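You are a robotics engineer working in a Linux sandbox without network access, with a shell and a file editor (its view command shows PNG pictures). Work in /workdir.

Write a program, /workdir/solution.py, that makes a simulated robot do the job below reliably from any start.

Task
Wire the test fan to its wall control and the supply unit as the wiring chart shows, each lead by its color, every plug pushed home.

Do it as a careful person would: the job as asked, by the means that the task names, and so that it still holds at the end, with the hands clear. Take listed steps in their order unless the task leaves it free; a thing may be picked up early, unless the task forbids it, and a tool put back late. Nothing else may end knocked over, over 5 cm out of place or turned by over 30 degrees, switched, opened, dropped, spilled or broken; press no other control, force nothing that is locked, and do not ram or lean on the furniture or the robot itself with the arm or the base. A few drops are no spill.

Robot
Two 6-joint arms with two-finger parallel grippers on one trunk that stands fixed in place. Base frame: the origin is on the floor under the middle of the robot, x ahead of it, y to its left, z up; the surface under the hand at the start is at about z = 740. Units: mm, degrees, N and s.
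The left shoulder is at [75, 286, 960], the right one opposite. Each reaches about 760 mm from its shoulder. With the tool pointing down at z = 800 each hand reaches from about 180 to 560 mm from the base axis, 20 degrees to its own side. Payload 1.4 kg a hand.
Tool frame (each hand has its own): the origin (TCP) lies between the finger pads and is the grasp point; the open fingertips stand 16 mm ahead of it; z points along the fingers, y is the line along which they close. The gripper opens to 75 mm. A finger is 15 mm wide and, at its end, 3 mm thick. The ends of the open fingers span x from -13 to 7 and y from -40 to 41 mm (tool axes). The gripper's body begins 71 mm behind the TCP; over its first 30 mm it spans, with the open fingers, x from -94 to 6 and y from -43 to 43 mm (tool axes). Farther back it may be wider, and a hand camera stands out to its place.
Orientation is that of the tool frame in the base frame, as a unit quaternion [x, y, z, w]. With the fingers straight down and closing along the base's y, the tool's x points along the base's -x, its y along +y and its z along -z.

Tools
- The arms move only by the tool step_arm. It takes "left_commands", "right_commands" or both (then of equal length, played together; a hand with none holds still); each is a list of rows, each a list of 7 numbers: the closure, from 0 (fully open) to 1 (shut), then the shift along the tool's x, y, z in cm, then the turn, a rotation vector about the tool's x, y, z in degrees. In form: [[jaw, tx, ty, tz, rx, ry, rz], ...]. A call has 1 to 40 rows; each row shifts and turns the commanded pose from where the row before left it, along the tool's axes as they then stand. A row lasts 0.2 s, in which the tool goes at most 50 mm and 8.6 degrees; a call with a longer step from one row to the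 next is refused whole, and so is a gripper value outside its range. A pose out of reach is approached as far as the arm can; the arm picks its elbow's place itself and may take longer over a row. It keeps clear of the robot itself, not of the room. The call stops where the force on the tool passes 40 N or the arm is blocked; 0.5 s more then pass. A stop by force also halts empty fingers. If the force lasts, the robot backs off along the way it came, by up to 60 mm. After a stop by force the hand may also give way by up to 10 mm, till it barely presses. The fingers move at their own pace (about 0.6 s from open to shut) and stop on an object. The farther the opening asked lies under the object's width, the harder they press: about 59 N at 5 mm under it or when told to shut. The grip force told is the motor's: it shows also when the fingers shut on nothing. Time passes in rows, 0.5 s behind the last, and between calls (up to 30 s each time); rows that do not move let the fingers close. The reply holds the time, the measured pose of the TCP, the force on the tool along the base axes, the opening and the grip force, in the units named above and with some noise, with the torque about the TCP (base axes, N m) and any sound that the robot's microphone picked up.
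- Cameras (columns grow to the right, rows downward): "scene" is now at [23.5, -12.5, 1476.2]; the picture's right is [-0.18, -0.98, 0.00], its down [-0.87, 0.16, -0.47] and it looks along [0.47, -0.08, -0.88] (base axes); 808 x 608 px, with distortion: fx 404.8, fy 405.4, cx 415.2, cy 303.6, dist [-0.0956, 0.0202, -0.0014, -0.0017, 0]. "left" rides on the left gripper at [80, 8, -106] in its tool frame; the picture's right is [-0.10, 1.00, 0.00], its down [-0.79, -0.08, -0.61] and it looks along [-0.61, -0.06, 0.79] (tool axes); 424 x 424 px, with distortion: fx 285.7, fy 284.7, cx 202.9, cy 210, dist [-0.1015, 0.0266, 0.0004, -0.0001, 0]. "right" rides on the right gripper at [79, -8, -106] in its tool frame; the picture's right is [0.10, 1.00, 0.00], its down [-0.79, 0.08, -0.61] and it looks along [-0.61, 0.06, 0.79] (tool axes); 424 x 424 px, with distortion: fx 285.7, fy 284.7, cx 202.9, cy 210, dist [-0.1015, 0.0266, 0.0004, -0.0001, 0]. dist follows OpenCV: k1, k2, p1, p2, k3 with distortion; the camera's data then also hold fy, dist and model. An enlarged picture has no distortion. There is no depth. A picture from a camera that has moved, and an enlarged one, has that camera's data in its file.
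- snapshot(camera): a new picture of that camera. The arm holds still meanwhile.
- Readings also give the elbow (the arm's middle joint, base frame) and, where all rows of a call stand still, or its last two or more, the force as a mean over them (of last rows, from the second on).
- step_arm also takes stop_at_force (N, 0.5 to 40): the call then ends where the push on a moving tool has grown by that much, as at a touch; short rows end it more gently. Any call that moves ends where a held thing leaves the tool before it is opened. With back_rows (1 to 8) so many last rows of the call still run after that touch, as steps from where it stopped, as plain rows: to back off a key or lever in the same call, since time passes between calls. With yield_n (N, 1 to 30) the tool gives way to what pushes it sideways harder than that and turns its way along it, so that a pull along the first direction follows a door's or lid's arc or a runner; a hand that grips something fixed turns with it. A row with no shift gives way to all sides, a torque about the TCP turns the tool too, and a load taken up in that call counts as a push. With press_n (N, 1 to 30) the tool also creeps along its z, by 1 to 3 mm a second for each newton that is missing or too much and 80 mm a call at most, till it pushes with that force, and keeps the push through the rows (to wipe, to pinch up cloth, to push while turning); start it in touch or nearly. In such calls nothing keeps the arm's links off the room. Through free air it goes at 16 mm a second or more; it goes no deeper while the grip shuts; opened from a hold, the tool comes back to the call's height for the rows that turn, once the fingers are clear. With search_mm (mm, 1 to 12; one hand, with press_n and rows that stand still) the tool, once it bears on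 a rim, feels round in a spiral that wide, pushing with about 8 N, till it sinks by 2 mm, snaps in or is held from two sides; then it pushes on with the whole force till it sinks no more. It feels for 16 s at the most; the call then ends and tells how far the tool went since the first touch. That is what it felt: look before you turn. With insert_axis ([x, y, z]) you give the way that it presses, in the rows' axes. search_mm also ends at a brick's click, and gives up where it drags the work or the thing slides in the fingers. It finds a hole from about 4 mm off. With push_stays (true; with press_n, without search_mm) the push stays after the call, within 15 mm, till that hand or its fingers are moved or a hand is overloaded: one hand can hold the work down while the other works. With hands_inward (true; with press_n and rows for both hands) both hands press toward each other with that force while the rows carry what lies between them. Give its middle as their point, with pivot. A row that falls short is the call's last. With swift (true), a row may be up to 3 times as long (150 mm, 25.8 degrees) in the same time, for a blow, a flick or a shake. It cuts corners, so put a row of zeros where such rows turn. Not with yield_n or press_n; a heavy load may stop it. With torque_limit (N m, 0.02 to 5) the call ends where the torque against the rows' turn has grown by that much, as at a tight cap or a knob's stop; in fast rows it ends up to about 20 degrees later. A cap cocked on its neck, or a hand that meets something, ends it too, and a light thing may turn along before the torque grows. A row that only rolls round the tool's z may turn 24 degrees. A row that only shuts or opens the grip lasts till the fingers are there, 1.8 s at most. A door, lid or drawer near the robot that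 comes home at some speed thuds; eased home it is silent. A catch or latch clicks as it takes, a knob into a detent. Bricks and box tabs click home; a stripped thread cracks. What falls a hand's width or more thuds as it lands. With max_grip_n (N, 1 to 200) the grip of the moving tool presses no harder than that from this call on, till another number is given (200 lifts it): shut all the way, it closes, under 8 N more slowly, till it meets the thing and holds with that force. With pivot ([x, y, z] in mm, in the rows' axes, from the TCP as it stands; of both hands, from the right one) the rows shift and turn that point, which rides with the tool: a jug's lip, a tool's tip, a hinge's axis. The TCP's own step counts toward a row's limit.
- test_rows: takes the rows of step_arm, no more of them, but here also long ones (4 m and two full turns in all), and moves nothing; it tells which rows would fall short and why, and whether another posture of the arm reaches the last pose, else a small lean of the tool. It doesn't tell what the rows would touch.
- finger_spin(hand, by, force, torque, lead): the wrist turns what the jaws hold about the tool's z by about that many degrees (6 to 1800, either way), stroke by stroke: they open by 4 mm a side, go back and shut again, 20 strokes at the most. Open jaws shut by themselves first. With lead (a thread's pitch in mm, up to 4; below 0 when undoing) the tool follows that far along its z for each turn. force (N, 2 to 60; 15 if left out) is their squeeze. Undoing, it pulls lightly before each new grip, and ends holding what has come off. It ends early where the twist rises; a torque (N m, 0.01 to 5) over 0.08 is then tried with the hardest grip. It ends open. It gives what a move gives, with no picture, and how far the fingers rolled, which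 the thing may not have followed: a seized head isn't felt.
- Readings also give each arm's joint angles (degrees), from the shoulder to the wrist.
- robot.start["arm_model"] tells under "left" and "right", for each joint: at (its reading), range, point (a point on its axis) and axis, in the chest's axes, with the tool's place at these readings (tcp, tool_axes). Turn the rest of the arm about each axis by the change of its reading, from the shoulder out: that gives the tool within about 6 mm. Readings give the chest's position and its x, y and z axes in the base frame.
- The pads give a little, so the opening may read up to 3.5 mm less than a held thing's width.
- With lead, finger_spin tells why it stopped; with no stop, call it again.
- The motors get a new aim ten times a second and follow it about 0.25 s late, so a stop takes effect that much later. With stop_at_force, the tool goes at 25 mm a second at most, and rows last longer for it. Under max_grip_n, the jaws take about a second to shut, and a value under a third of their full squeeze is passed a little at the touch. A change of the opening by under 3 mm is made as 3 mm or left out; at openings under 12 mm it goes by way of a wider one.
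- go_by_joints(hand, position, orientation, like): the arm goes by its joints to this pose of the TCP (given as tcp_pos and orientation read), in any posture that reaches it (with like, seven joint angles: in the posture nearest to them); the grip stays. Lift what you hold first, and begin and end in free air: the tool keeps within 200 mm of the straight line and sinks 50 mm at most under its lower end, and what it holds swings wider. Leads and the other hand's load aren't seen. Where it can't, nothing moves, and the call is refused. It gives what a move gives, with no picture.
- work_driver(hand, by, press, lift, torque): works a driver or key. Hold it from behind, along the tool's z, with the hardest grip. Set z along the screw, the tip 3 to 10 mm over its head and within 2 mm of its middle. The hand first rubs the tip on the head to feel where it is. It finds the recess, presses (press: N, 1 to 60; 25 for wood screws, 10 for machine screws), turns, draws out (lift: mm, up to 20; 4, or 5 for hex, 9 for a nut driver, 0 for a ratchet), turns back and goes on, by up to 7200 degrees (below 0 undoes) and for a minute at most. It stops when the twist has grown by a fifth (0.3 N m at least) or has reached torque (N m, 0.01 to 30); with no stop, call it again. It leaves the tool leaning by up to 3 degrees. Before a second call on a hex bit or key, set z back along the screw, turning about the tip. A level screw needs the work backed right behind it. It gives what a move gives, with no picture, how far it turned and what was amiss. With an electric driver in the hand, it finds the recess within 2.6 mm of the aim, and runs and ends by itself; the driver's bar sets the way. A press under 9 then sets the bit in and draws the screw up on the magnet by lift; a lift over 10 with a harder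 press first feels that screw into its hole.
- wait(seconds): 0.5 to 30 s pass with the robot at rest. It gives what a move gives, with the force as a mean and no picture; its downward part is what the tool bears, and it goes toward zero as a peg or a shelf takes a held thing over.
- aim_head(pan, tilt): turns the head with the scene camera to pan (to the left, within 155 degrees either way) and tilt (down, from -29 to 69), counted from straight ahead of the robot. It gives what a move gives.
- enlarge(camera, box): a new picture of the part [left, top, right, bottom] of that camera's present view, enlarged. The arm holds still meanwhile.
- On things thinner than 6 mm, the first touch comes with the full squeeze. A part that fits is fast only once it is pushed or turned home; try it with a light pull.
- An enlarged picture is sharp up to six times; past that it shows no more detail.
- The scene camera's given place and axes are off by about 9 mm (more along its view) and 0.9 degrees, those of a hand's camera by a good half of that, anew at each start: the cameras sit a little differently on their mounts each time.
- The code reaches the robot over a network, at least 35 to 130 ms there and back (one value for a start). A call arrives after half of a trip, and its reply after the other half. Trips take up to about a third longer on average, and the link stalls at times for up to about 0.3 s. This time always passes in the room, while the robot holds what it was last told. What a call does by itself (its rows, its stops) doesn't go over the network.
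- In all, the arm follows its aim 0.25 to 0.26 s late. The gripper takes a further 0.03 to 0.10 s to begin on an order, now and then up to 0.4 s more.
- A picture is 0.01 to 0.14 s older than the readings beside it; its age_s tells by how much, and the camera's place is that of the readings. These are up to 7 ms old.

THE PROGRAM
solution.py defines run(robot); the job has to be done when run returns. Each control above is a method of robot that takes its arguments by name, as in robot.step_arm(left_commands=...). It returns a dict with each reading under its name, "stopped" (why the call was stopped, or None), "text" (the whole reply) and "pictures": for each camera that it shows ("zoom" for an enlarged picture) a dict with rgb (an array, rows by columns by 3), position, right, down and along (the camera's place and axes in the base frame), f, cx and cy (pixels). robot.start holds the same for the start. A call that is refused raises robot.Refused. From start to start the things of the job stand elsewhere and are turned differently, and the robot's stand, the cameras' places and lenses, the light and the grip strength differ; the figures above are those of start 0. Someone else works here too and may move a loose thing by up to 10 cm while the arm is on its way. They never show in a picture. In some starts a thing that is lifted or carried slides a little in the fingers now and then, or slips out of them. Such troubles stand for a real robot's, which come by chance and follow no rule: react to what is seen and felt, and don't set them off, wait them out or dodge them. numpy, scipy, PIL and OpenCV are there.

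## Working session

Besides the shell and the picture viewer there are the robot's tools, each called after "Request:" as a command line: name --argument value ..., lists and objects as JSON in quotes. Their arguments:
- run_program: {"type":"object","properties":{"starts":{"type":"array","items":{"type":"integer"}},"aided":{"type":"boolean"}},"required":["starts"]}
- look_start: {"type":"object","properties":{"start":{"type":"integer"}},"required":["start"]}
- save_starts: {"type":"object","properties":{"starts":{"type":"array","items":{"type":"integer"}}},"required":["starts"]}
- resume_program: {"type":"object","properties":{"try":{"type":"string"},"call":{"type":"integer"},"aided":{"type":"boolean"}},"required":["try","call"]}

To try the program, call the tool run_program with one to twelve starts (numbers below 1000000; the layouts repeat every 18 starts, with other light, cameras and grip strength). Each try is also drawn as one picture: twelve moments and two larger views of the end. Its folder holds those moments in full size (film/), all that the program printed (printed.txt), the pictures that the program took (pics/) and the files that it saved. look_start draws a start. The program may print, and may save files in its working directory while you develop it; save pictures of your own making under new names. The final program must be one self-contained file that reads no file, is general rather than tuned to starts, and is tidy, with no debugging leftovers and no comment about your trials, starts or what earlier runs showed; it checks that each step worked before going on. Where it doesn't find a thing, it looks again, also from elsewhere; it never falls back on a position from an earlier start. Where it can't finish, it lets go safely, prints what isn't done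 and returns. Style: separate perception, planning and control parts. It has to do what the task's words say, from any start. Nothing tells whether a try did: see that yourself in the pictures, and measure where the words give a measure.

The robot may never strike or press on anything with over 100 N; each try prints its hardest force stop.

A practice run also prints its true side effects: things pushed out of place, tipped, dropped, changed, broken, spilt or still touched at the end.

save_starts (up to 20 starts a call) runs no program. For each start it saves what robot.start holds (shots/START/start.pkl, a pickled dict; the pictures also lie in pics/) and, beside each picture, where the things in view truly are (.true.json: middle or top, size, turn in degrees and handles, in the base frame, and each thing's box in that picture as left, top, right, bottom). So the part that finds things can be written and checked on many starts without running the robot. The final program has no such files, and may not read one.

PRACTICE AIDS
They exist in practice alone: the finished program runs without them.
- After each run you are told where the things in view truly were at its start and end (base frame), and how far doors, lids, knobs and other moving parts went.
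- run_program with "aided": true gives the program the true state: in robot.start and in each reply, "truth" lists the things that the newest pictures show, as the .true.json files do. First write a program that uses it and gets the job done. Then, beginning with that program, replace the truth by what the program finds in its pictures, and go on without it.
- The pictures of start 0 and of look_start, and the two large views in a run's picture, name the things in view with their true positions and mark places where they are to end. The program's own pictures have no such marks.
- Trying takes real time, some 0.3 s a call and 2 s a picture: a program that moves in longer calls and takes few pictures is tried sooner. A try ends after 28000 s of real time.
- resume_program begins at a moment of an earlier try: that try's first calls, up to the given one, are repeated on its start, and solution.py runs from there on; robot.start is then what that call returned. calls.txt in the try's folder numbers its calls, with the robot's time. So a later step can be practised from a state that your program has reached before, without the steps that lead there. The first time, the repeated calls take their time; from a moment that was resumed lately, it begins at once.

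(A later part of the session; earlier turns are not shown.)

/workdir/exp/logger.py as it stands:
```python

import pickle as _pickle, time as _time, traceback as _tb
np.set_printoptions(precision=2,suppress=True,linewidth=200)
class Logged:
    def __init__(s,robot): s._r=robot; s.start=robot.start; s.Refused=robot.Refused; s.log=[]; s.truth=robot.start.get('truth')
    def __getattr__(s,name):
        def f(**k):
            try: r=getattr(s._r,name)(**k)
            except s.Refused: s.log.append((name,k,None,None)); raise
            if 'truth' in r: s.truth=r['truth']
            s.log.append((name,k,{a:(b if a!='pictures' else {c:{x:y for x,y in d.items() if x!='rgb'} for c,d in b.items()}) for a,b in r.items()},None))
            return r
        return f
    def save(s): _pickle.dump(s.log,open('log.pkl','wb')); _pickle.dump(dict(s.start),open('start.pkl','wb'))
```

View /workdir/pics/m.png

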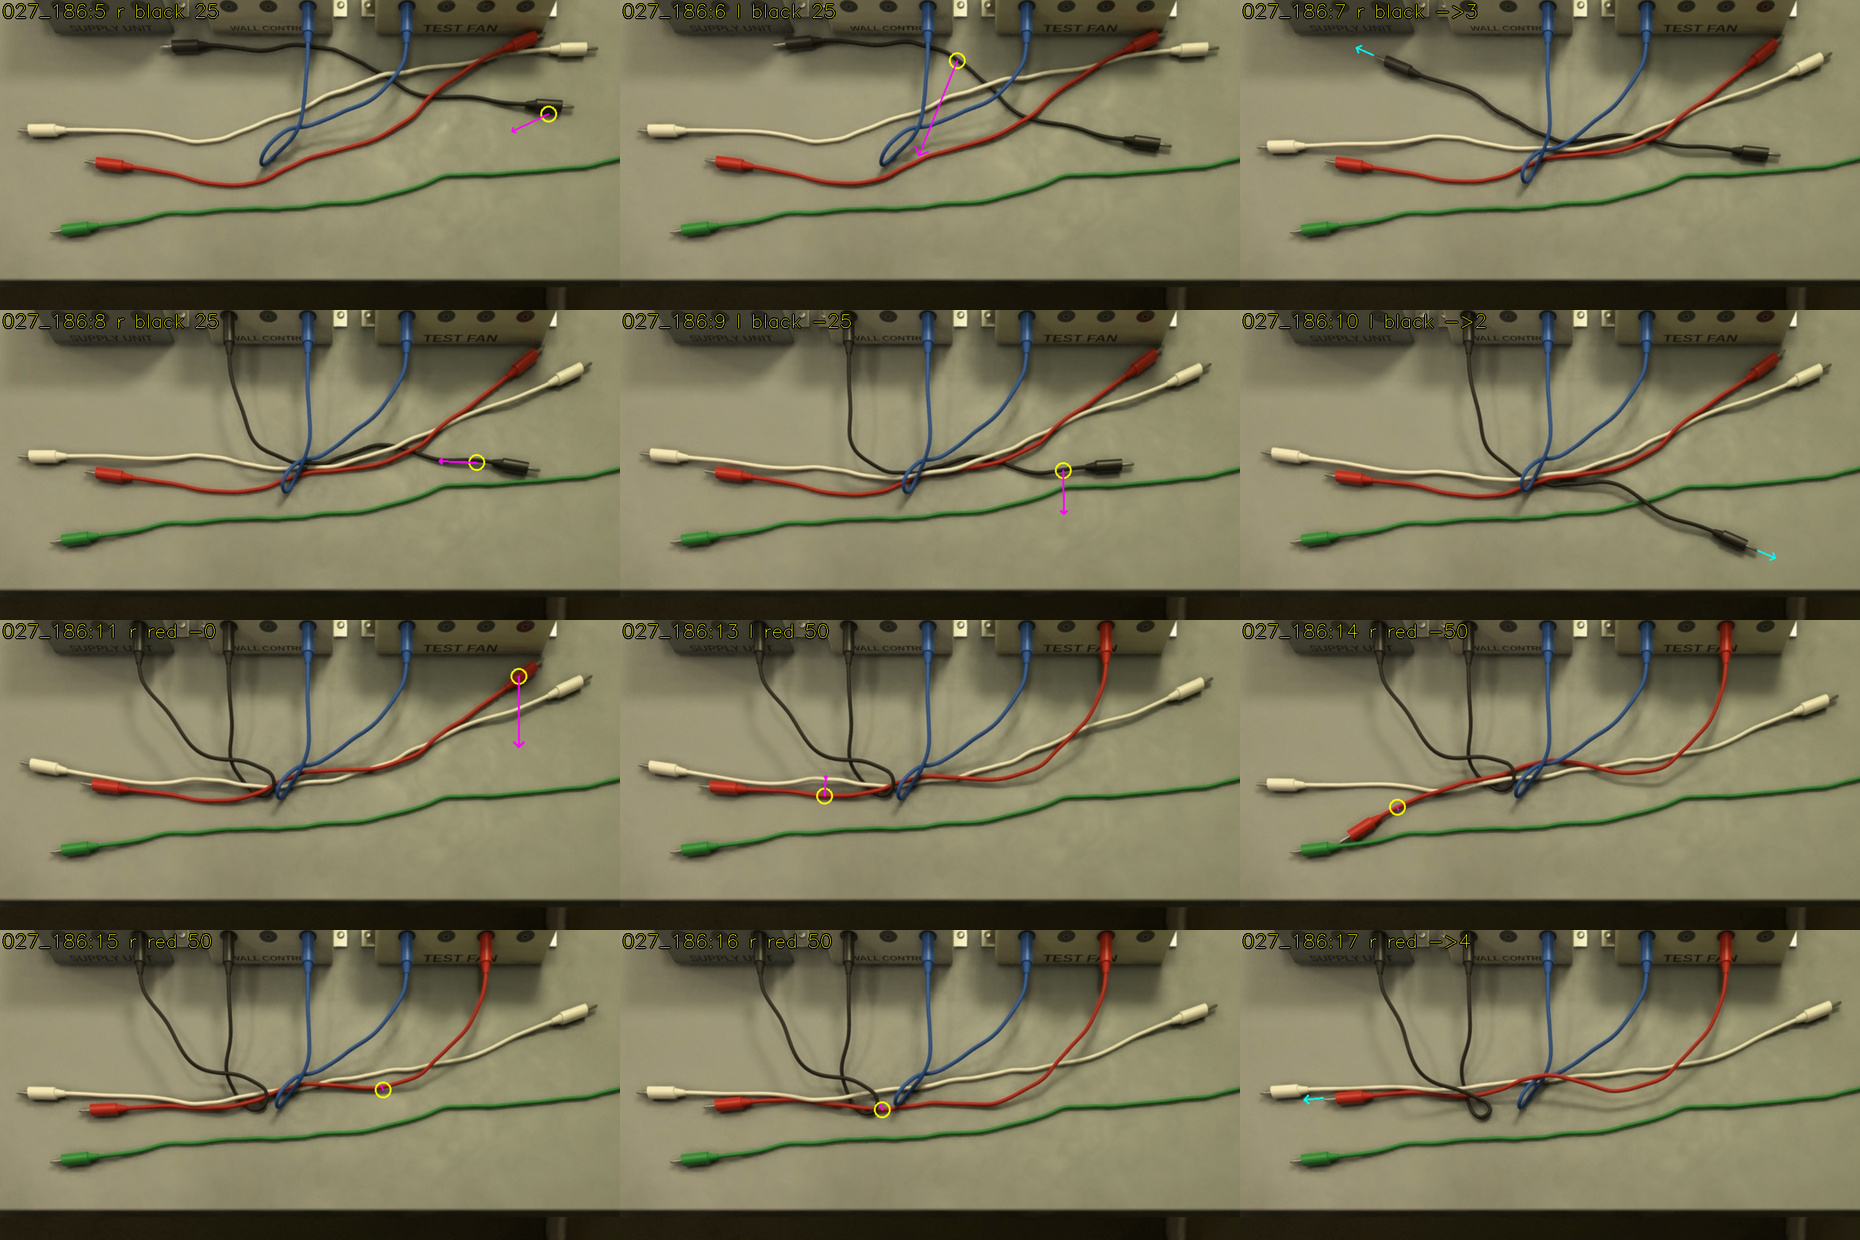

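```bash
cd /workdir && wc -l src/*.py && cat mk.sh
```

```text
    89 src/base.py
    29 src/exp_common.py
   132 src/p1_geometry.py
   198 src/p2_views.py
   324 src/p3_things.py
   190 src/p4_leads.py
   151 src/p5_kinematics.py
   426 src/p6_planner.py
   182 src/p7_control.py
   270 src/p8_skills.py
   208 src/p9_job.py
  2199 total
#!/bin/sh
# mk.sh [final]: build solution.py
cd /workdir; if [ "$1" = final ]; then cat src/p*.py > solution.py; else cat src/p*.py exp/logger.py exp/hooks.py $1 > solution.py; fi; python3 -m py_compile solution.py; python3 -m pyflakes solution.py 2>/dev/null
```

```bash
cd /workdir && cat src/p6_planner.py
```

```text
def hand_outline(opening):
    """Points on the outside of the fingers, the gripper's body, the camera and the wrist, in the heel frame."""
    heights = np.linspace(0, 85, 9)
    reaches, thicknesses = (np.interp(heights, -FINGER_SECTIONS[:, 0], sizes) for sizes in FINGER_SECTIONS.T[1:])
    fingers = [(-share * reach, side * (opening / 2 + thick), -height) for height, reach, thick
               in zip(heights, reaches, thicknesses) for share in (0, 0.5, 1) for side in (1, -1)]
    return np.concatenate([fingers, grid((-100, -50, 0), (-43, 0, 43), (-87, -117)).reshape(-1, 3),
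                           box_corners((78, 0, -126), (16, 22, 16)), box_corners((-50, 0, -200), (40, 40, 55))])


class Room:
    """What the hands keep clear of: the units, plugs in their sockets, the chart, the wall and the robot's body."""
    SPARE_ANGLE = 7.0
    HAND_BALLS = np.array([(72, 0, -128, 40), (-55, 0, -40, 84)])  # centres and radii that the robot keeps off its body

    def __init__(self, filled):
        plugs = [(SOCKETS[socket] - X * 25, (25, BODY_RADIUS, BODY_RADIUS)) for socket in filled]
        self.boxes = np.array([*FIXTURES, CHART_SPACE, WALL_SPACE, *plugs])

    def clearance(self, arm, heels, opening):
        """The room that the hand has to spare at these poses; the farther from the fingertips, the more it needs."""
        outline = hand_outline(opening)
        (x, y, z), gaps = np.moveaxis(np.float32(placed(heels, outline)), -1, 0), np.inf
        for (cx, cy, cz), (hx, hy, hz) in self.boxes:
            gaps = np.minimum(gaps, np.maximum(np.maximum(abs(x - cx) - hx, abs(y - cy) - hy), abs(z - cz) - hz))
        balls = placed(arm.motors_frame @ heels, self.HAND_BALLS[:, :3])
        off_body = length(over(np.abs(balls), ROBOT_BODY)) - self.HAND_BALLS[:, 3]
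        return np.minimum((gaps - 2 - 0.05 * length(outline)).min(-1), off_body.min(-1))

    def shortfall(self, arm, heels, opening):
        """How far these poses are from being both in the arm's reach and clear, in degrees and mm; 0 if they are."""
        heels = np.asarray(heels)
        return over(self.SPARE_ANGLE, arm.kinematics.leeway(arm.joints_for(heels))) + over(-self.clearance(arm, heels, opening))

    def landing_shortfall(self, arm, heels, opening):
        """The shortfall in coming down on these poses, which may turn out to be a little nearer the robot."""
        return self.shortfall(arm, [heels, shift(-X * 8) @ HOVER @ heels], opening).max(0)

    def route(self, arm, start, end, carrying=False):
        """Poses that lead from start to end as freely as may be, and their worst shortfall.

        A carried lead is taken along a straight line, or else close to one.
        """
        routes = []
        for lift in (0, 60):
            first, last = shift(Z * lift) @ start, shift(Z * lift) @ end
            for straight in (carrying, not carrying):
                middle = straight_path(first, last, 20, 6) if straight else arm.joint_path(first, last)
                poses = [first, *middle, end] if lift else middle
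                places = np.array(poses)[:, :3, 3]
                detour = np.max(length(places - first[:3, 3]) + length(places - last[:3, 3])) - length((last - first)[:3, 3])
                jumps = np.abs(np.diff(arm.joints_for(np.array([start, *poses])), axis=0)).max()
                worst = self.shortfall(arm, poses, PLUG_OPENING).max() + over(jumps, 25) + carrying * over(detour, 60 + lift)
                routes.append((poses, worst))
                if worst == 0:
                    return routes[-1]
        return min(routes, key=lambda route: route[1])

    def outlooks(self, arm):
        """Poses from which the arm's camera sees the sockets, spread over its reach; the first sees the most."""
        places = grid([0], np.arange(-10, -461, -25), [SOCKET_HEIGHT]).reshape(-1, 3)
        views = []
        for yaw, wanted_y in ((0, -210), (-25, 0), (25, -470)):
            poses = level_pose(places, np.full(len(places), yaw)) @ shift((-65 - abs(yaw) / 2, 0, 70)) @ PLUG_GRASP
            poses = poses[self.shortfall(arm, poses, FULL_OPENING) == 0]
            views += sorted(poses, key=lambda pose: abs(pose[1, 3] - wanted_y))[:1]
        return views


@dataclass
class PlugIn:
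    """Take a lying plug, draw it so far back from under any cord, and push it into its socket."""
    hand: str
    colour: str
    plug: np.ndarray
    back: float
    socket: int
    roll: float

    @property
    def stations(self):
        taken, home = self.plug @ PLUG_GRASP, seat(self.socket, self.roll) @ PLUG_GRASP
        return [(HOVER @ taken, taken), (STAND_OFF @ home, home)]


@dataclass
class PushHome:
    """Take hold of a plug that stands out of its socket by a gap, and push it home."""
    hand: str
    colour: str
    gap: float
    socket: int
    roll: float

    @property
    def stations(self):
        home = seat(self.socket, self.roll) @ PLUG_GRASP
        return [(STAND_OFF @ home, home)]


@dataclass
class Relay:
    """Take a lead by its cord or a plug and lay that part down elsewhere, to get at its plugs."""
    hand: str
    colour: str
    taken: np.ndarray
    laid: np.ndarray
    opening: float

    @property
    def stations(self):
        return [(HOVER @ pose, pose) for pose in (self.taken, self.laid)]


class History:
    """What has been tried how often, where a lead was missed, and which lead was handled last."""

    def __init__(self):
        self.tried, self.misses, self.latest = Counter(), [], None

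    def missed(self, spot):
        return sum(length(place - spot) < 30 for place in self.misses)

    def note(self, action):
        self.latest = action.colour
        if isinstance(action, Relay):
            self.tried.update([action.colour, (Relay, action.colour)])
        else:
            self.tried.update([action.colour, (type(action), action.socket), (action.hand, action.socket, np.sign(action.roll))])


def from_edge(points):
    """How far points lie inside the bench's front and right edges."""
    return np.minimum(points[..., 0] - BENCH_FRONT, points[..., 1] - BENCH_RIGHT)


class Chain:
    """A lead as a chain of links that drag on the bench and resist bending; its end links are the plugs."""
    LINK, LIFTED, STIFFNESS, STEPS = 24.0, 150.0, 200.0 ** 2, 8

    def __init__(self, lead):
        cord, unseen = lead.cord * (1, 1, 0), [end for end in lead.loose if lead.plugs[end] is None]
        hidden = over(CORD_LENGTHS[lead.colour], arc_lengths(cord)[-1]) / max(len(unseen), 1)
        ways = [unit(part[0] - part[5]) if plug is None else plug[:3, 0] for part, plug in zip((cord, cord[::-1]), lead.plugs)]
        cord = np.array([cord[0] + (0 in unseen) * hidden * ways[0], *cord, cord[-1] + (1 in unseen) * hidden * ways[1]])
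        nodes = resampled(cord, self.LINK)
        self.nodes = np.array([nodes[0] - PLUG_TAIL[0] * ways[0], *nodes, nodes[-1] - PLUG_TAIL[0] * ways[1]])
        self.drags = [2 if socket is None else 300 for socket in lead.sockets]

    @property
    def overhanging(self):
        return from_edge(self.nodes) < -15

    def left_hanging(self, link, ways):
        """How much still hangs off the bench after a link is moved by these ways; its weight draws it straight out."""
        arcs = arc_lengths(self.nodes)
        return over(np.abs(arcs - arcs[link])[self.overhanging].max(initial=0), from_edge(self.middle(link) + ways))

    def edgeward(self, nodes):
        """How far any of these nodes has gone into the strip along the edges, from where a lead may slide off."""
        return over(np.minimum(from_edge(self.nodes), 80), from_edge(nodes)).max(-1)

    def middle(self, link):
        return self.nodes[link:link + 2].mean(0)

    @staticmethod
    def plug(nodes, end):
        front, tail = (nodes[..., -1, :], nodes[..., -2, :]) if end else (nodes[..., 0, :], nodes[..., 1, :])
        return level_pose(front * (1, 1, 0) + Z * BODY_RADIUS, heading(front - tail))

    @staticmethod
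    def bends(nodes):
        return wrapped(np.diff(heading(np.diff(nodes, axis=-2))))

    @staticmethod
    def kinks(nodes):
        """How sharply the cord is bent; such bends stay till it is pulled straight."""
        return length(over(np.abs(Chain.bends(nodes)), 25))

    @staticmethod
    def curl(nodes, end):
        """By how much the cord turns just behind the plug at this end."""
        return np.abs(Chain.bends(nodes[..., -6:, :] if end else nodes[..., :6, :]).sum(-1))

    def trailing(self, nodes, drag, ways, yaws):
        """How nodes that trail from a hold, with this drag on their plug, lie from it after each way and turn.

        In each small step they slide and bend as little as they can. Places are complex numbers here.
        """
        places, step = np.tile(nodes @ (1, 1j, 0), (len(ways), 1)), (ways @ (1, 1j, 0))[:, None] / self.STEPS
        spin, joints = 1j * np.radians(yaws)[:, None] / self.STEPS, len(nodes) - 1
        drags = np.minimum(arc_lengths(nodes) / self.LIFTED, 1) ** 2
        drags[-2:] *= drag
        for _ in range(self.STEPS):
            swings = 1j * (places[:, :, None] - places[:, None, :-1]) * np.tri(len(nodes), joints, -1)
            weighted = np.swapaxes(swings.conj(), 1, 2) * drags
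            bends = np.linalg.solve((weighted @ swings).real + self.STIFFNESS * np.eye(joints),
                                    -(weighted @ (step + spin * places)[..., None]).real)[..., 0]
            links = np.diff(places) * np.exp(1j * np.cumsum(bends, 1))
            places = np.cumsum(np.hstack([places[:, :1], links]), 1) * np.exp(spin)
        return np.stack([places.real, places.imag, 0 * places.real], -1)

    def dragged(self, link, ways, yaws):
        """The nodes after a link has been moved by each of these ways and turns."""
        nodes = self.nodes - self.middle(link)
        first, last = (self.trailing(part, drag, ways, yaws) for part, drag in zip((nodes[link::-1], nodes[link + 1:]), self.drags))
        return np.hstack([first[:, ::-1], last]) + self.middle(link) + ways[:, None]


def cheapest(options):
    """The actions of (cost, action) pairs, best first."""
    return [action for _, action in sorted(options, key=lambda option: option[0])]


class Planner:
    """Chooses the next action from how the leads lie. Costs are in rough millimetres of trouble."""
    WANTED_PUSH, RELAY_COST = 30.0, 50.0
    TREADING = 200.0  # a cord that the fingertips tread on may catch on them
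    LYING = 13.0  # the height up to which a cord counts as lying on the bench
    LATER = 0.4  # the weight of an end that will be dragged about before its turn comes
    BEND_KEPT = 28.0  # a loose end that is bent by much more springs straight
    DOUBTS = np.array([nudge(np.r_[0, aside, 0, 0, 0, yaw], PLUG_TAIL) for aside, yaw in ((6, 12), (-6, -12))])

    def __init__(self, arms, wiring, leads, gaps, history):
        self.room, self.arms, self.wiring, self.leads, self.gaps = Room(gaps), arms, wiring, leads, gaps
        self.tried, self.missed, self.latest = history.tried, history.missed, history.latest
        self.best_rolls, self.chains = {}, {lead.colour: Chain(lead) for lead in leads}

    def rolls(self, hand, socket):
        """(cost, roll), best first, for pushing at a socket; rolled, the soft wrist joints share the load."""
        if (hand, socket) not in self.best_rolls:
            arm, options = self.arms[hand], []
            room = Room(set(self.gaps) - {socket})
            for roll in range(-60, 61, 10):
                home = seat(socket, roll) @ PLUG_GRASP
                lead = arm.kinematics.lead(arm.reading_for(home), arm.base[0, :3], inverse(PLUG_GRASP)[:3, 3])
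                push = min(self.WANTED_PUSH, Kinematics.GREATEST_LEAD / np.abs(lead).max())
                poses = np.array([shift(-X * 9) @ home, shift((-33, 0, 5)) @ home, STAND_OFF @ home])
                leeway = arm.kinematics.leeway(np.array([*arm.joints_for(poses), arm.joints_for(home) + push * lead])).min()
                if leeway > Room.SPARE_ANGLE and room.clearance(arm, poses, RELEASE_OPENING).min() > 0:
                    cost = (3 + 6 * min(self.tried[PushHome, socket], 2)) * (self.WANTED_PUSH - push) + abs(roll) / 6 + over(20, leeway) / 2
                    hiding = over(roll * {0: 1, len(SOCKETS) - 1: -1}.get(socket, 0), 20)  # a finger covers the other rings
                    options.append((cost + hiding ** 2 / 8 + 15 * self.tried[hand, socket, np.sign(roll)], roll))
            self.best_rolls[hand, socket] = sorted(options)
        return self.best_rolls[hand, socket]

    def crowding(self, colour, poses, xs, width):
        """How closely other leads lie to spots along these level poses, spread over a width."""
        others = [lead.marks[lead.marks[:, 2] < self.LYING] * (1, 1, 0) for lead in self.leads if lead.colour != colour]
        spots = placed(poses, grid(xs, np.unique(np.linspace(-width / 2, width / 2, 5)), [0]).reshape(-1, 3)) * (1, 1, 0)
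        return over(9, cKDTree(np.concatenate(others + [[Z * 1e3]])).query(spots)[0].min(-1))

    def fouling(self, colour, heels, opening, sight_slope=0.0):
        """How much the arching cords of other leads are in the way of the fingers, or of the sight behind them."""
        arches = [lead.cord[lead.cord[:, 2] > self.LYING][::3] for lead in self.leads if lead.colour != colour]
        x, y, z = np.moveaxis((np.concatenate(arches + [[-Z * 1e3]]) - heels[..., None, :3, 3]) @ heels[..., :3, :3], -1, 0)
        reach, thickness = (np.interp(-z, -FINGER_SECTIONS[:, 0], sizes) for sizes in FINGER_SECTIONS.T[1:])
        gaps = np.maximum(np.maximum(x + sight_slope * z, -reach - x), np.maximum(z, abs(y) - opening / 2 - thickness))
        return 7 * np.minimum(over(11, gaps.min(-1)), 16)

    def footing(self, colour, poses, xs, opening, treading=TREADING):
        """The cost of setting the fingertips down at these places along level poses, among the other leads."""
        closeness = self.crowding(colour, poses, xs, opening + 3)
        return 10 * closeness + treading * ramp(closeness, 4, 6)

    def plug_crowding(self, colour, plugs, treading=TREADING):
        return (self.footing(colour, plugs, (-23, -19), PLUG_OPENING, treading)
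                + 2.5 * self.crowding(colour, plugs, (-35, -28, -14, -7, 0, 7), 0)
                + self.fouling(colour, plugs @ PLUG_GRASP, PLUG_OPENING, 0.55))

    def taking_shortfall(self, hand, plugs):
        heels = plugs @ PLUG_GRASP
        return (self.room.landing_shortfall(self.arms[hand], heels, PLUG_OPENING)
                + over(BENCH_FRONT + 10, heels[..., 0, 3]) + over(heels[..., 1, 3], BENCH_LEFT - 25))

    def pairings(self, lead, chain):
        """(cost, {end: socket}) of the ways to give a lead's loose ends their sockets; crossing it over costs."""
        free = [socket for socket, colour in enumerate(self.wiring) if colour == lead.colour and socket not in self.gaps]
        ends = sorted(lead.loose, key=lambda end: -chain.nodes[-end, 1])
        crossing = length(SOCKETS[free[0]] - SOCKETS[free[-1]]) ** 2 / 400
        return [(0, dict(zip(ends, free))), (crossing, dict(zip(ends, free[::-1])))][:len(free)]

    def awkwardness(self, lead, nodes, end, socket):
        """The cost of bringing an end into a socket, were the lead to lie about in each of these ways."""
        plugs = Chain.plug(nodes, end)[:, None] @ self.DOUBTS
        costs = []
        for hand in self.arms:
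            shortfall = self.taking_shortfall(hand, plugs)
            costs.append((60 * (shortfall > 0) + 2 * shortfall).mean(1) + (self.rolls(hand, socket) + [(1e3,)])[0][0])
        crowding = self.plug_crowding(lead.colour, plugs, treading=self.RELAY_COST).mean(1)
        return np.min(costs, 0) + crowding + 4 * over(Chain.curl(nodes, end), self.BEND_KEPT)

    def plug_ins(self, lead, chain):
        """(cost, action) for each way to plug in an end of this lead as it lies, and so to drag the other."""
        for crossing, pairs in self.pairings(lead, chain):
            for end, socket in pairs.items():
                plug, link = lead.plugs[end], end * (len(chain.nodes) - 2)
                if plug is None:
                    continue
                way = (SOCKETS[socket] + PLUG_TAIL / 2 - chain.middle(link)) * (1, 1, 0)
                nodes = chain.dragged(link, way[None], -heading(plug[None, :3, 0]))
                cost = crossing + self.plug_crowding(lead.colour, plug) + length(way) / 40 + 30 * self.tried[PlugIn, socket] ** 3
                cost += 5 * over(Chain.curl(chain.nodes, end), 50)
                back = 30 * (self.crowding(lead.colour, plug, np.linspace(-1, 1, 5) * PIN_LENGTH, 0) > 2)
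                if len(pairs) == 2:
                    rest = self.LATER * self.awkwardness(lead, nodes, 1 - end, pairs[1 - end]) + self.mess(lead, nodes)
                    cost += min(rest[0] + 2 * chain.left_hanging(link, way), 300)  # plugged in, the lead can't fall
                for hand, arm in self.arms.items():
                    if self.taking_shortfall(hand, plug) + self.taking_shortfall(hand, plug @ shift(-X * back)) == 0:
                        strain = over(20, arm.kinematics.leeway(arm.joints_for(plug @ PLUG_GRASP)))
                        yield from ((cost + strain + more, PlugIn(hand, lead.colour, plug, back, socket, roll))
                                    for more, roll in self.rolls(hand, socket))

    def holds(self, lead, chain):
        """(cost, link, hand, heel, opening) of the best hold of each hand on each link that shows."""
        links, seen = np.diff(chain.nodes, axis=0), cKDTree(lead.cord * (1, 1, 0))
        for link, way in enumerate(links):
            away = {0: link, 1: len(links) - 1 - link}
            end = min(lead.loose, key=away.get)
            distance, nearest = seen.query(chain.nodes[link] + way / 2)
            if away[end] == 0 and lead.plugs[end] is not None:
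                spot, radius, opening, rolls = body_middle(lead.plugs[end]), BODY_RADIUS, PLUG_OPENING, range(-24, 25, 8)
            elif distance < CORD_STEP and lead.cord[nearest, 2] < 1.5 * self.LYING:
                spot, radius, opening, rolls = lead.cord[nearest], CORD_RADIUS, CORD_OPENING, range(-12, 13, 6)
            else:
                continue
            frame = level_pose((*spot[:2], radius), heading(way))
            leans = list(product((0, 180), (0, 15, 30), rolls))
            heels = np.array([frame @ turn(Z * flip) @ shift(-X * 5) @ grasp(radius, opening, tilt, roll)
                              for flip, tilt, roll in leans])
            cost = self.footing(lead.colour, frame, (-6, 0, 6), opening) + 2 * away[end] + 5 * (away[end] > 0)
            cost += self.fouling(lead.colour, heels, opening) + 100 * over(BENCH_FRONT + 18, spot[0])
            cost += 30 * self.missed(spot) ** 2
            for hand, arm in self.arms.items():
                shortfalls = self.room.landing_shortfall(arm, heels, opening)
                costs = cost + 1e3 * (shortfalls > 0) + [(tilt + 2 * abs(roll)) / (2 + radius) for _, tilt, roll in leans]
                costs += over(35, arm.kinematics.leeway(arm.joints_for(heels))) / 3
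                if costs.min() < 1e3:
                    yield costs.min(), link, hand, heels[costs.argmin()], opening

    def from_brink(self, lead, nodes):
        """How far the nearest of these nodes is from where another lead runs off the bench."""
        brinks = [chain.nodes[from_edge(chain.nodes) < 70] for colour, chain in self.chains.items()
                  if colour != lead.colour and chain.overhanging.any()]
        return cKDTree(np.concatenate(brinks + [[Z * 1e3]])).query(nodes)[0].min(-1)

    def mess(self, lead, nodes):
        """The cost of a lead's loose plugs lying near an edge or the units, and of its getting in other leads' way."""
        x, y, _ = np.moveaxis(nodes[:, [node for end in lead.loose for node in ((0, 1, 3), (-1, -2, -4))[end]]], -1, 0)
        cost = 2 * (over(BENCH_FRONT + 25, x) + over(y, BENCH_LEFT - 20) + over(BENCH_RIGHT + 50, y) + over(x, -10) / 2).max(1)
        for plug in (plug for other in self.leads if other is not lead for plug in other.plugs if plug is not None):
            cost += over(22, length(nodes - body_middle(plug)).min(1))
        return cost + 2 * over(70, self.from_brink(lead, nodes))

    def relays(self, lead, chain):
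        """(cost, action) for the best ways to lay a lead so that a plug of it is easier to take."""
        inward = np.arange(-125, 126, 25) + 100 * chain.overhanging.any()
        moves = grid(inward, np.arange(-160, 161, 40), [0], np.arange(-125, 126, 25)).reshape(-1, 4)
        count = Counter()
        for cost, link, hand, heel, opening in sorted(self.holds(lead, chain), key=lambda hold: hold[0]):
            pivot, half = chain.middle(link), 2 * link < len(chain.nodes) - 1
            count[half] += 1
            if count[half] > 4 and opening != PLUG_OPENING:
                continue
            laid = level_pose(pivot + moves[:, :3], moves[:, 3]) @ shift(-pivot) @ heel
            usable = (from_edge(laid[:, :3, 3]) > 40) & (laid[:, 0, 3] < 0) & (length(moves) > 45)
            if lead.sockets[0] is not None:
                tether = CORD_LENGTHS[lead.colour] - arc_lengths(chain.nodes[link:-1])[-1] - 45
                usable &= length(laid[:, :3, 3] - chain.nodes[1]) < max(tether, length(pivot - chain.nodes[1]))
            usable[usable] = self.room.landing_shortfall(self.arms[hand], laid[usable], opening + 10) == 0
            if usable.any():
                ways, yaws = moves[usable, :3], moves[usable, 3]
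                nodes, afters = chain.dragged(link, ways, yaws), []
                for crossing, pairs in self.pairings(lead, chain):
                    ends = [self.awkwardness(lead, nodes, end, socket) for end, socket in pairs.items()]
                    afters.append(crossing + self.LATER * np.sum(ends, 0) + (1 - self.LATER) * np.min(ends, 0))
                costs = cost + np.min(afters, 0) + self.mess(lead, nodes) + length(ways) / 12 + 2 * chain.left_hanging(link, ways)
                costs += length(Chain.bends(nodes) - Chain.bends(chain.nodes)) / 2 + Chain.kinks(nodes) - Chain.kinks(chain.nodes)
                costs += 1.5 * len(lead.loose) ** 2 * chain.edgeward(nodes)
                yield from ((costs[k], Relay(hand, lead.colour, heel, laid[usable][k], opening)) for k in np.argsort(costs)[:2])

    def turn_for(self, lead):
        """When a lead's turn comes.

        The short leads go in before the long ones, whose cords would lie across their plugs. One that hangs off
        the bench is early, but after any that it could tip off. One that lies under a short loose lead waits for
        it; else the one handled last goes on. A lead that has given trouble waits for a while.
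        """
        ends, rank, unplugged = self.chains[lead.colour].nodes[[0, 1, -2, -1]], COLOURS.index(lead.colour), len(lead.loose) == 2
        covered = any(other.colour in lead.uppers and CORD_LENGTHS[other.colour] <= CORD_LENGTHS[lead.colour]
                      for other in self.leads if other.loose)
        if from_edge(ends).min() < 10:
            rank = -1
        elif unplugged and self.from_brink(lead, ends) < 25:
            rank = -2
        elif unplugged and covered and from_edge(ends).min() > 35:
            rank += 1.5
        elif lead.colour == self.latest:
            rank = -0.5
        return rank + over(self.tried[lead.colour], 5)

    def actions(self):
        """All sensible actions, best first."""
        for socket, gap in self.gaps.items():
            if gap and self.tried[PushHome, socket] < 8:
                yield from cheapest((cost, PushHome(hand, self.wiring[socket], gap, socket, roll))
                                    for hand in self.arms for cost, roll in self.rolls(hand, socket))
        for lead in sorted((lead for lead in self.leads if lead.loose), key=self.turn_for):
            chain, detour = self.chains[lead.colour], self.RELAY_COST + 4 * self.tried[Relay, lead.colour] ** 2
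            plug_ins = list(self.plug_ins(lead, chain))
            yield from cheapest(option for option in plug_ins if option[0] <= detour)
            yield from cheapest([option for option in plug_ins if option[0] > detour]
                                + [(cost + detour, relay) for cost, relay in self.relays(lead, chain)])

    def whole_route(self, action):
        """The hand's poses all through an action, from where it is parked; None if there is no clear way."""
        arm = self.arms[action.hand]
        poses = [arm.pose_at(PARKED)]
        for number, (above, there) in enumerate(action.stations):
            way, worst = self.room.route(arm, poses[-1], above, carrying=number > 0)
            if worst > 3:
                return None
            poses += [*way, there, above]
        return poses
```

```bash
cd /workdir && cat src/p9_job.py
```

```text
# ======================================================================================
# Job
# ======================================================================================

class Job:
    """Looks at the bench, does the best next action, and so on till every plug is home."""
    MOST_ACTIONS = 60
    HEAD_AIMS = ((0, 55), (-45, 55), (45, 55), (0, 35))
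    SEEN_HOME, SEEN_OUT = 0.0, 3.0  # gaps up to which a plug looks home, without and with a snap heard

    def __init__(self, robot):
        self.link = Link(robot)
        self.arms = {hand: Arm(self.link, hand) for hand in HANDS}
        self.scene, self.leads, self.gaps, self.snapped = None, [], {}, set()
        self.oriented, self.history = set(), History()

    @property
    def room(self):
        return Room(self.gaps)

    @property
    def undone(self):
        return [socket for socket in range(len(SOCKETS)) if self.gaps.get(socket) != 0]

    def plugs_beside(self, socket=None):
        return [shift(SOCKETS[other] - X * gap) for other, gap in self.gaps.items() if other != socket]

    def close_up(self, centre, half):
        return View(self.link.picture("scene", self.scene.box_around(box_corners(centre, half))), self.scene.pose)

    def find_bench(self, first_aim=None):
        """Place the scene camera in the bench frame; gives the base's pose there."""
        for aim in (first_aim, *self.HEAD_AIMS):
            if aim:
                self.link.call("aim_head", pan=aim[0], tilt=aim[1])
            self.scene = View(self.link.picture("scene"))
            for guess in guess_benches(self.scene):
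                self.scene.pose = inverse(guess) @ self.scene.given_pose
                correction = confirm_bench(self.close_up(SOCKETS.mean(0), (30, 300, 60)))
                if correction is not None:
                    self.scene.pose = correction @ self.scene.pose
                    bench = guess @ inverse(correction)
                    return inverse(level_pose((*bench[:2, 3], BENCH_TOP), heading(bench[:3, 0])))
        raise Trouble("the units with their sockets don't show anywhere")

    def check_sockets(self):
        """See which sockets hold a plug, and by what gap each plug stands out.

        A plug that wasn't heard to snap in counts as home only once it has had a second push.
        """
        self.gaps = {}
        for sockets in UNIT_SOCKETS:
            view = self.close_up(SOCKETS[sockets].mean(0) - X * 20, (40, 100, 10))
            for socket in sockets:
                gap = socket_gap(view, socket)
                if gap is not None:
                    pushed = self.history.tried[PushHome, socket]
                    home = gap <= self.SEEN_OUT if socket in self.snapped else gap <= self.SEEN_HOME and pushed
                    self.gaps[socket] = 0 if home else max(gap, 0.5)
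        self.snapped -= set(self.undone)

    def survey(self):
        """See, with both arms parked, how the plugs sit and the leads lie."""
        self.check_sockets()
        view = top_view([self.close_up((-100, y, 0), (200, 175, 1)) for y in (70, -250, -570)])
        hands = [moved(arm.pose, hand_outline(FULL_OPENING)) for arm in self.arms.values()]
        body = moved(self.scene.pose @ inverse(self.scene.given_pose), box_corners(Z * ROBOT_BODY[2], (*ROBOT_BODY[:2] + 18, 1)))
        self.leads = find_leads(view, view.beside([body, *hands]), {socket: WIRING[socket] for socket in self.gaps})

    def next_action(self):
        """The best action whose whole route the robot holds to be in reach; None if there is none."""
        calibrations = {hand: arm.calibration for hand, arm in self.arms.items() if hand in self.oriented}
        planner = Planner(calibrations, WIRING, self.leads, self.gaps, self.history)
        for action in planner.actions():
            route = planner.whole_route(action)
            if route is not None and self.arms[action.hand].reaches(route):
                return action
        return None

    def orient(self, arm):
        """Let an arm learn from several views of the sockets how its readings are off."""
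        arm.set_opening(FULL_OPENING)
        for pose in self.room.outlooks(arm.calibration):
            if arm.reaches(self.room.route(arm.calibration, arm.pose, pose)[0]):
                arm.travel(self.room, pose)
                if not arm.mount_known:
                    arm.measure_mount(View(self.link.picture(arm.hand)))
                if take_bearings(arm, self.plugs_beside(), 19 if arm.hand in self.oriented else 75):
                    self.oriented.add(arm.hand)

    def seen_before(self, heel):
        """Whether the lead still lies where it was missed, so that nobody has moved it and the map is sure."""
        return self.history.missed(heel[:3, 3]) > 0

    def relay(self, arm, action):
        arm.set_opening(action.opening)
        arm.travel(self.room, HOVER @ action.taken)
        try:
            found = take_lead(arm, action.colour, action.taken, self.leads, self.seen_before(action.taken))
            arm.move(shift(Z * 35) @ arm.pose, speed=12)
            lay_down(arm, self.room, found @ action.laid)
        finally:
            arm.open_to(action.opening)
        for socket, colour in enumerate(WIRING):
            self.history.tried[PlugIn, socket] *= colour != action.colour

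    def plug_in(self, arm, action):
        (above, taken), (before, _) = action.stations
        others = self.plugs_beside(action.socket)
        arm.set_opening(PLUG_OPENING)
        arm.travel(self.room, above)
        held = take_plug(arm, action.colour, action.plug, self.seen_before(taken))
        if action.back:
            arm.move(shift(Z * 5) @ arm.pose, shift(Z * 5 - action.back * action.plug[:3, 0]) @ arm.pose, speed=7)
        arm.move(HOVER @ arm.pose, speed=14)
        insertion = Insertion(arm, action.socket, action.roll, others, held)
        for _ in range(3):
            arm.carry(self.room, before)
            take_bearings(arm, [*others, arm.pose @ inverse(PLUG_GRASP)], 16)
            insertion.line_up()
            if insertion.attempt(insertion.approach, insertion.feel_for_hole, insertion.press_home):
                return self.leave_plug(arm, action, insertion)
        raise Trouble(f"the {action.colour} plug doesn't go into its socket")

    def push_home(self, arm, action):
        """A plug that jams time after time may have a cord behind it; it is taken out for a fresh start."""
        (before, _), = action.stations
        arm.set_opening(RELEASE_OPENING)
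        arm.travel(self.room, before)
        take_bearings(arm, self.plugs_beside(), 16)
        insertion = Insertion(arm, action.socket, action.roll, self.plugs_beside(action.socket))
        with reported(f"At socket {action.socket + 1}"):
            insertion.take_hold(action.gap)
            insertion.attempt(insertion.press_home)
            jammed = not insertion.snapped and action.gap >= self.SEEN_OUT
            if jammed and self.history.tried[PushHome, action.socket] % 3 == 2 and insertion.pull_out():
                return
        self.leave_plug(arm, action, insertion)

    def leave_plug(self, arm, action, insertion):
        if insertion.snapped:
            self.snapped.add(action.socket)
        arm.open_to(RELEASE_OPENING)
        arm.move(arm.pose @ OFF_PLUG, speed=7)

    def withdraw(self, arm):
        """Lay down what the hand still holds, and park the arm."""
        if arm.closure == 1:
            with reported("While laying a plug down"):
                if arm.opening > THINNEST_HOLD and arm.pose[2, 3] > 20:
                    arm.move(shift((-25, 0, 15)) @ arm.pose, speed=10)
                    spot = np.clip(arm.pose[:3, 3], (BENCH_FRONT + 100, -550, BODY_RADIUS), (-90, 100, BODY_RADIUS))
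                    lay_down(arm, self.room, level_pose(spot, heading(arm.pose[:3, 2])) @ PLUG_GRASP)
        for _ in range(3):
            with reported("While lifting the hand"):
                if arm.opening < CORD_OPENING - 2:
                    arm.open_to(RELEASE_OPENING)
                x, _, z = arm.pose[:3, 3]
                if z < (150 if x > -60 else 45):
                    arm.move((STAND_OFF if x > -60 and z > 20 else HOVER) @ arm.pose, speed=15)
            with reported("While parking"):
                return arm.park(self.room)
        raise Trouble(f"the {arm.hand} arm can't be drawn back")

    def do(self, action):
        arm, (_, taken) = self.arms[action.hand], action.stations[0]
        self.history.note(action)
        try:
            {PlugIn: self.plug_in, PushHome: self.push_home, Relay: self.relay}[type(action)](arm, action)
        except Trouble as trouble:
            print(f"With the {action.colour} lead: {trouble}.")
            self.history.misses.append(taken[:3, 3])
        finally:
            self.withdraw(arm)

    def work(self):
        for arm in reversed(self.arms.values()):
            arm.move(*arm.calibration.joint_path(arm.pose, arm.calibration.pose_at(PARKED)))
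        base = self.find_bench()
        for arm in self.arms.values():
            arm.calibration.base = base
            with reported("While taking bearings"):
                self.orient(arm)
            self.withdraw(arm)
        pan = self.link.reading["head pan, tilt"][0]
        other_aims = [(pan - 25, 55), (pan + 25, 55), (pan, 68)]
        self.survey()
        for _ in range(self.MOST_ACTIONS):
            if not self.undone:
                return
            action = self.next_action()
            if action is not None:
                self.do(action)
            elif other_aims:
                self.find_bench(other_aims.pop())
            else:
                raise Trouble("no way shows to get at the remaining plugs")
            self.survey()


def run(robot):
    job = Job(robot)
    with reported("Giving up"):
        job.work()
    for socket in job.undone:
        print(f"Not done: no {WIRING[socket]} plug is home in socket {socket + 1} from the left.")
    if not job.undone:
        print("All ten plugs are home.")
```

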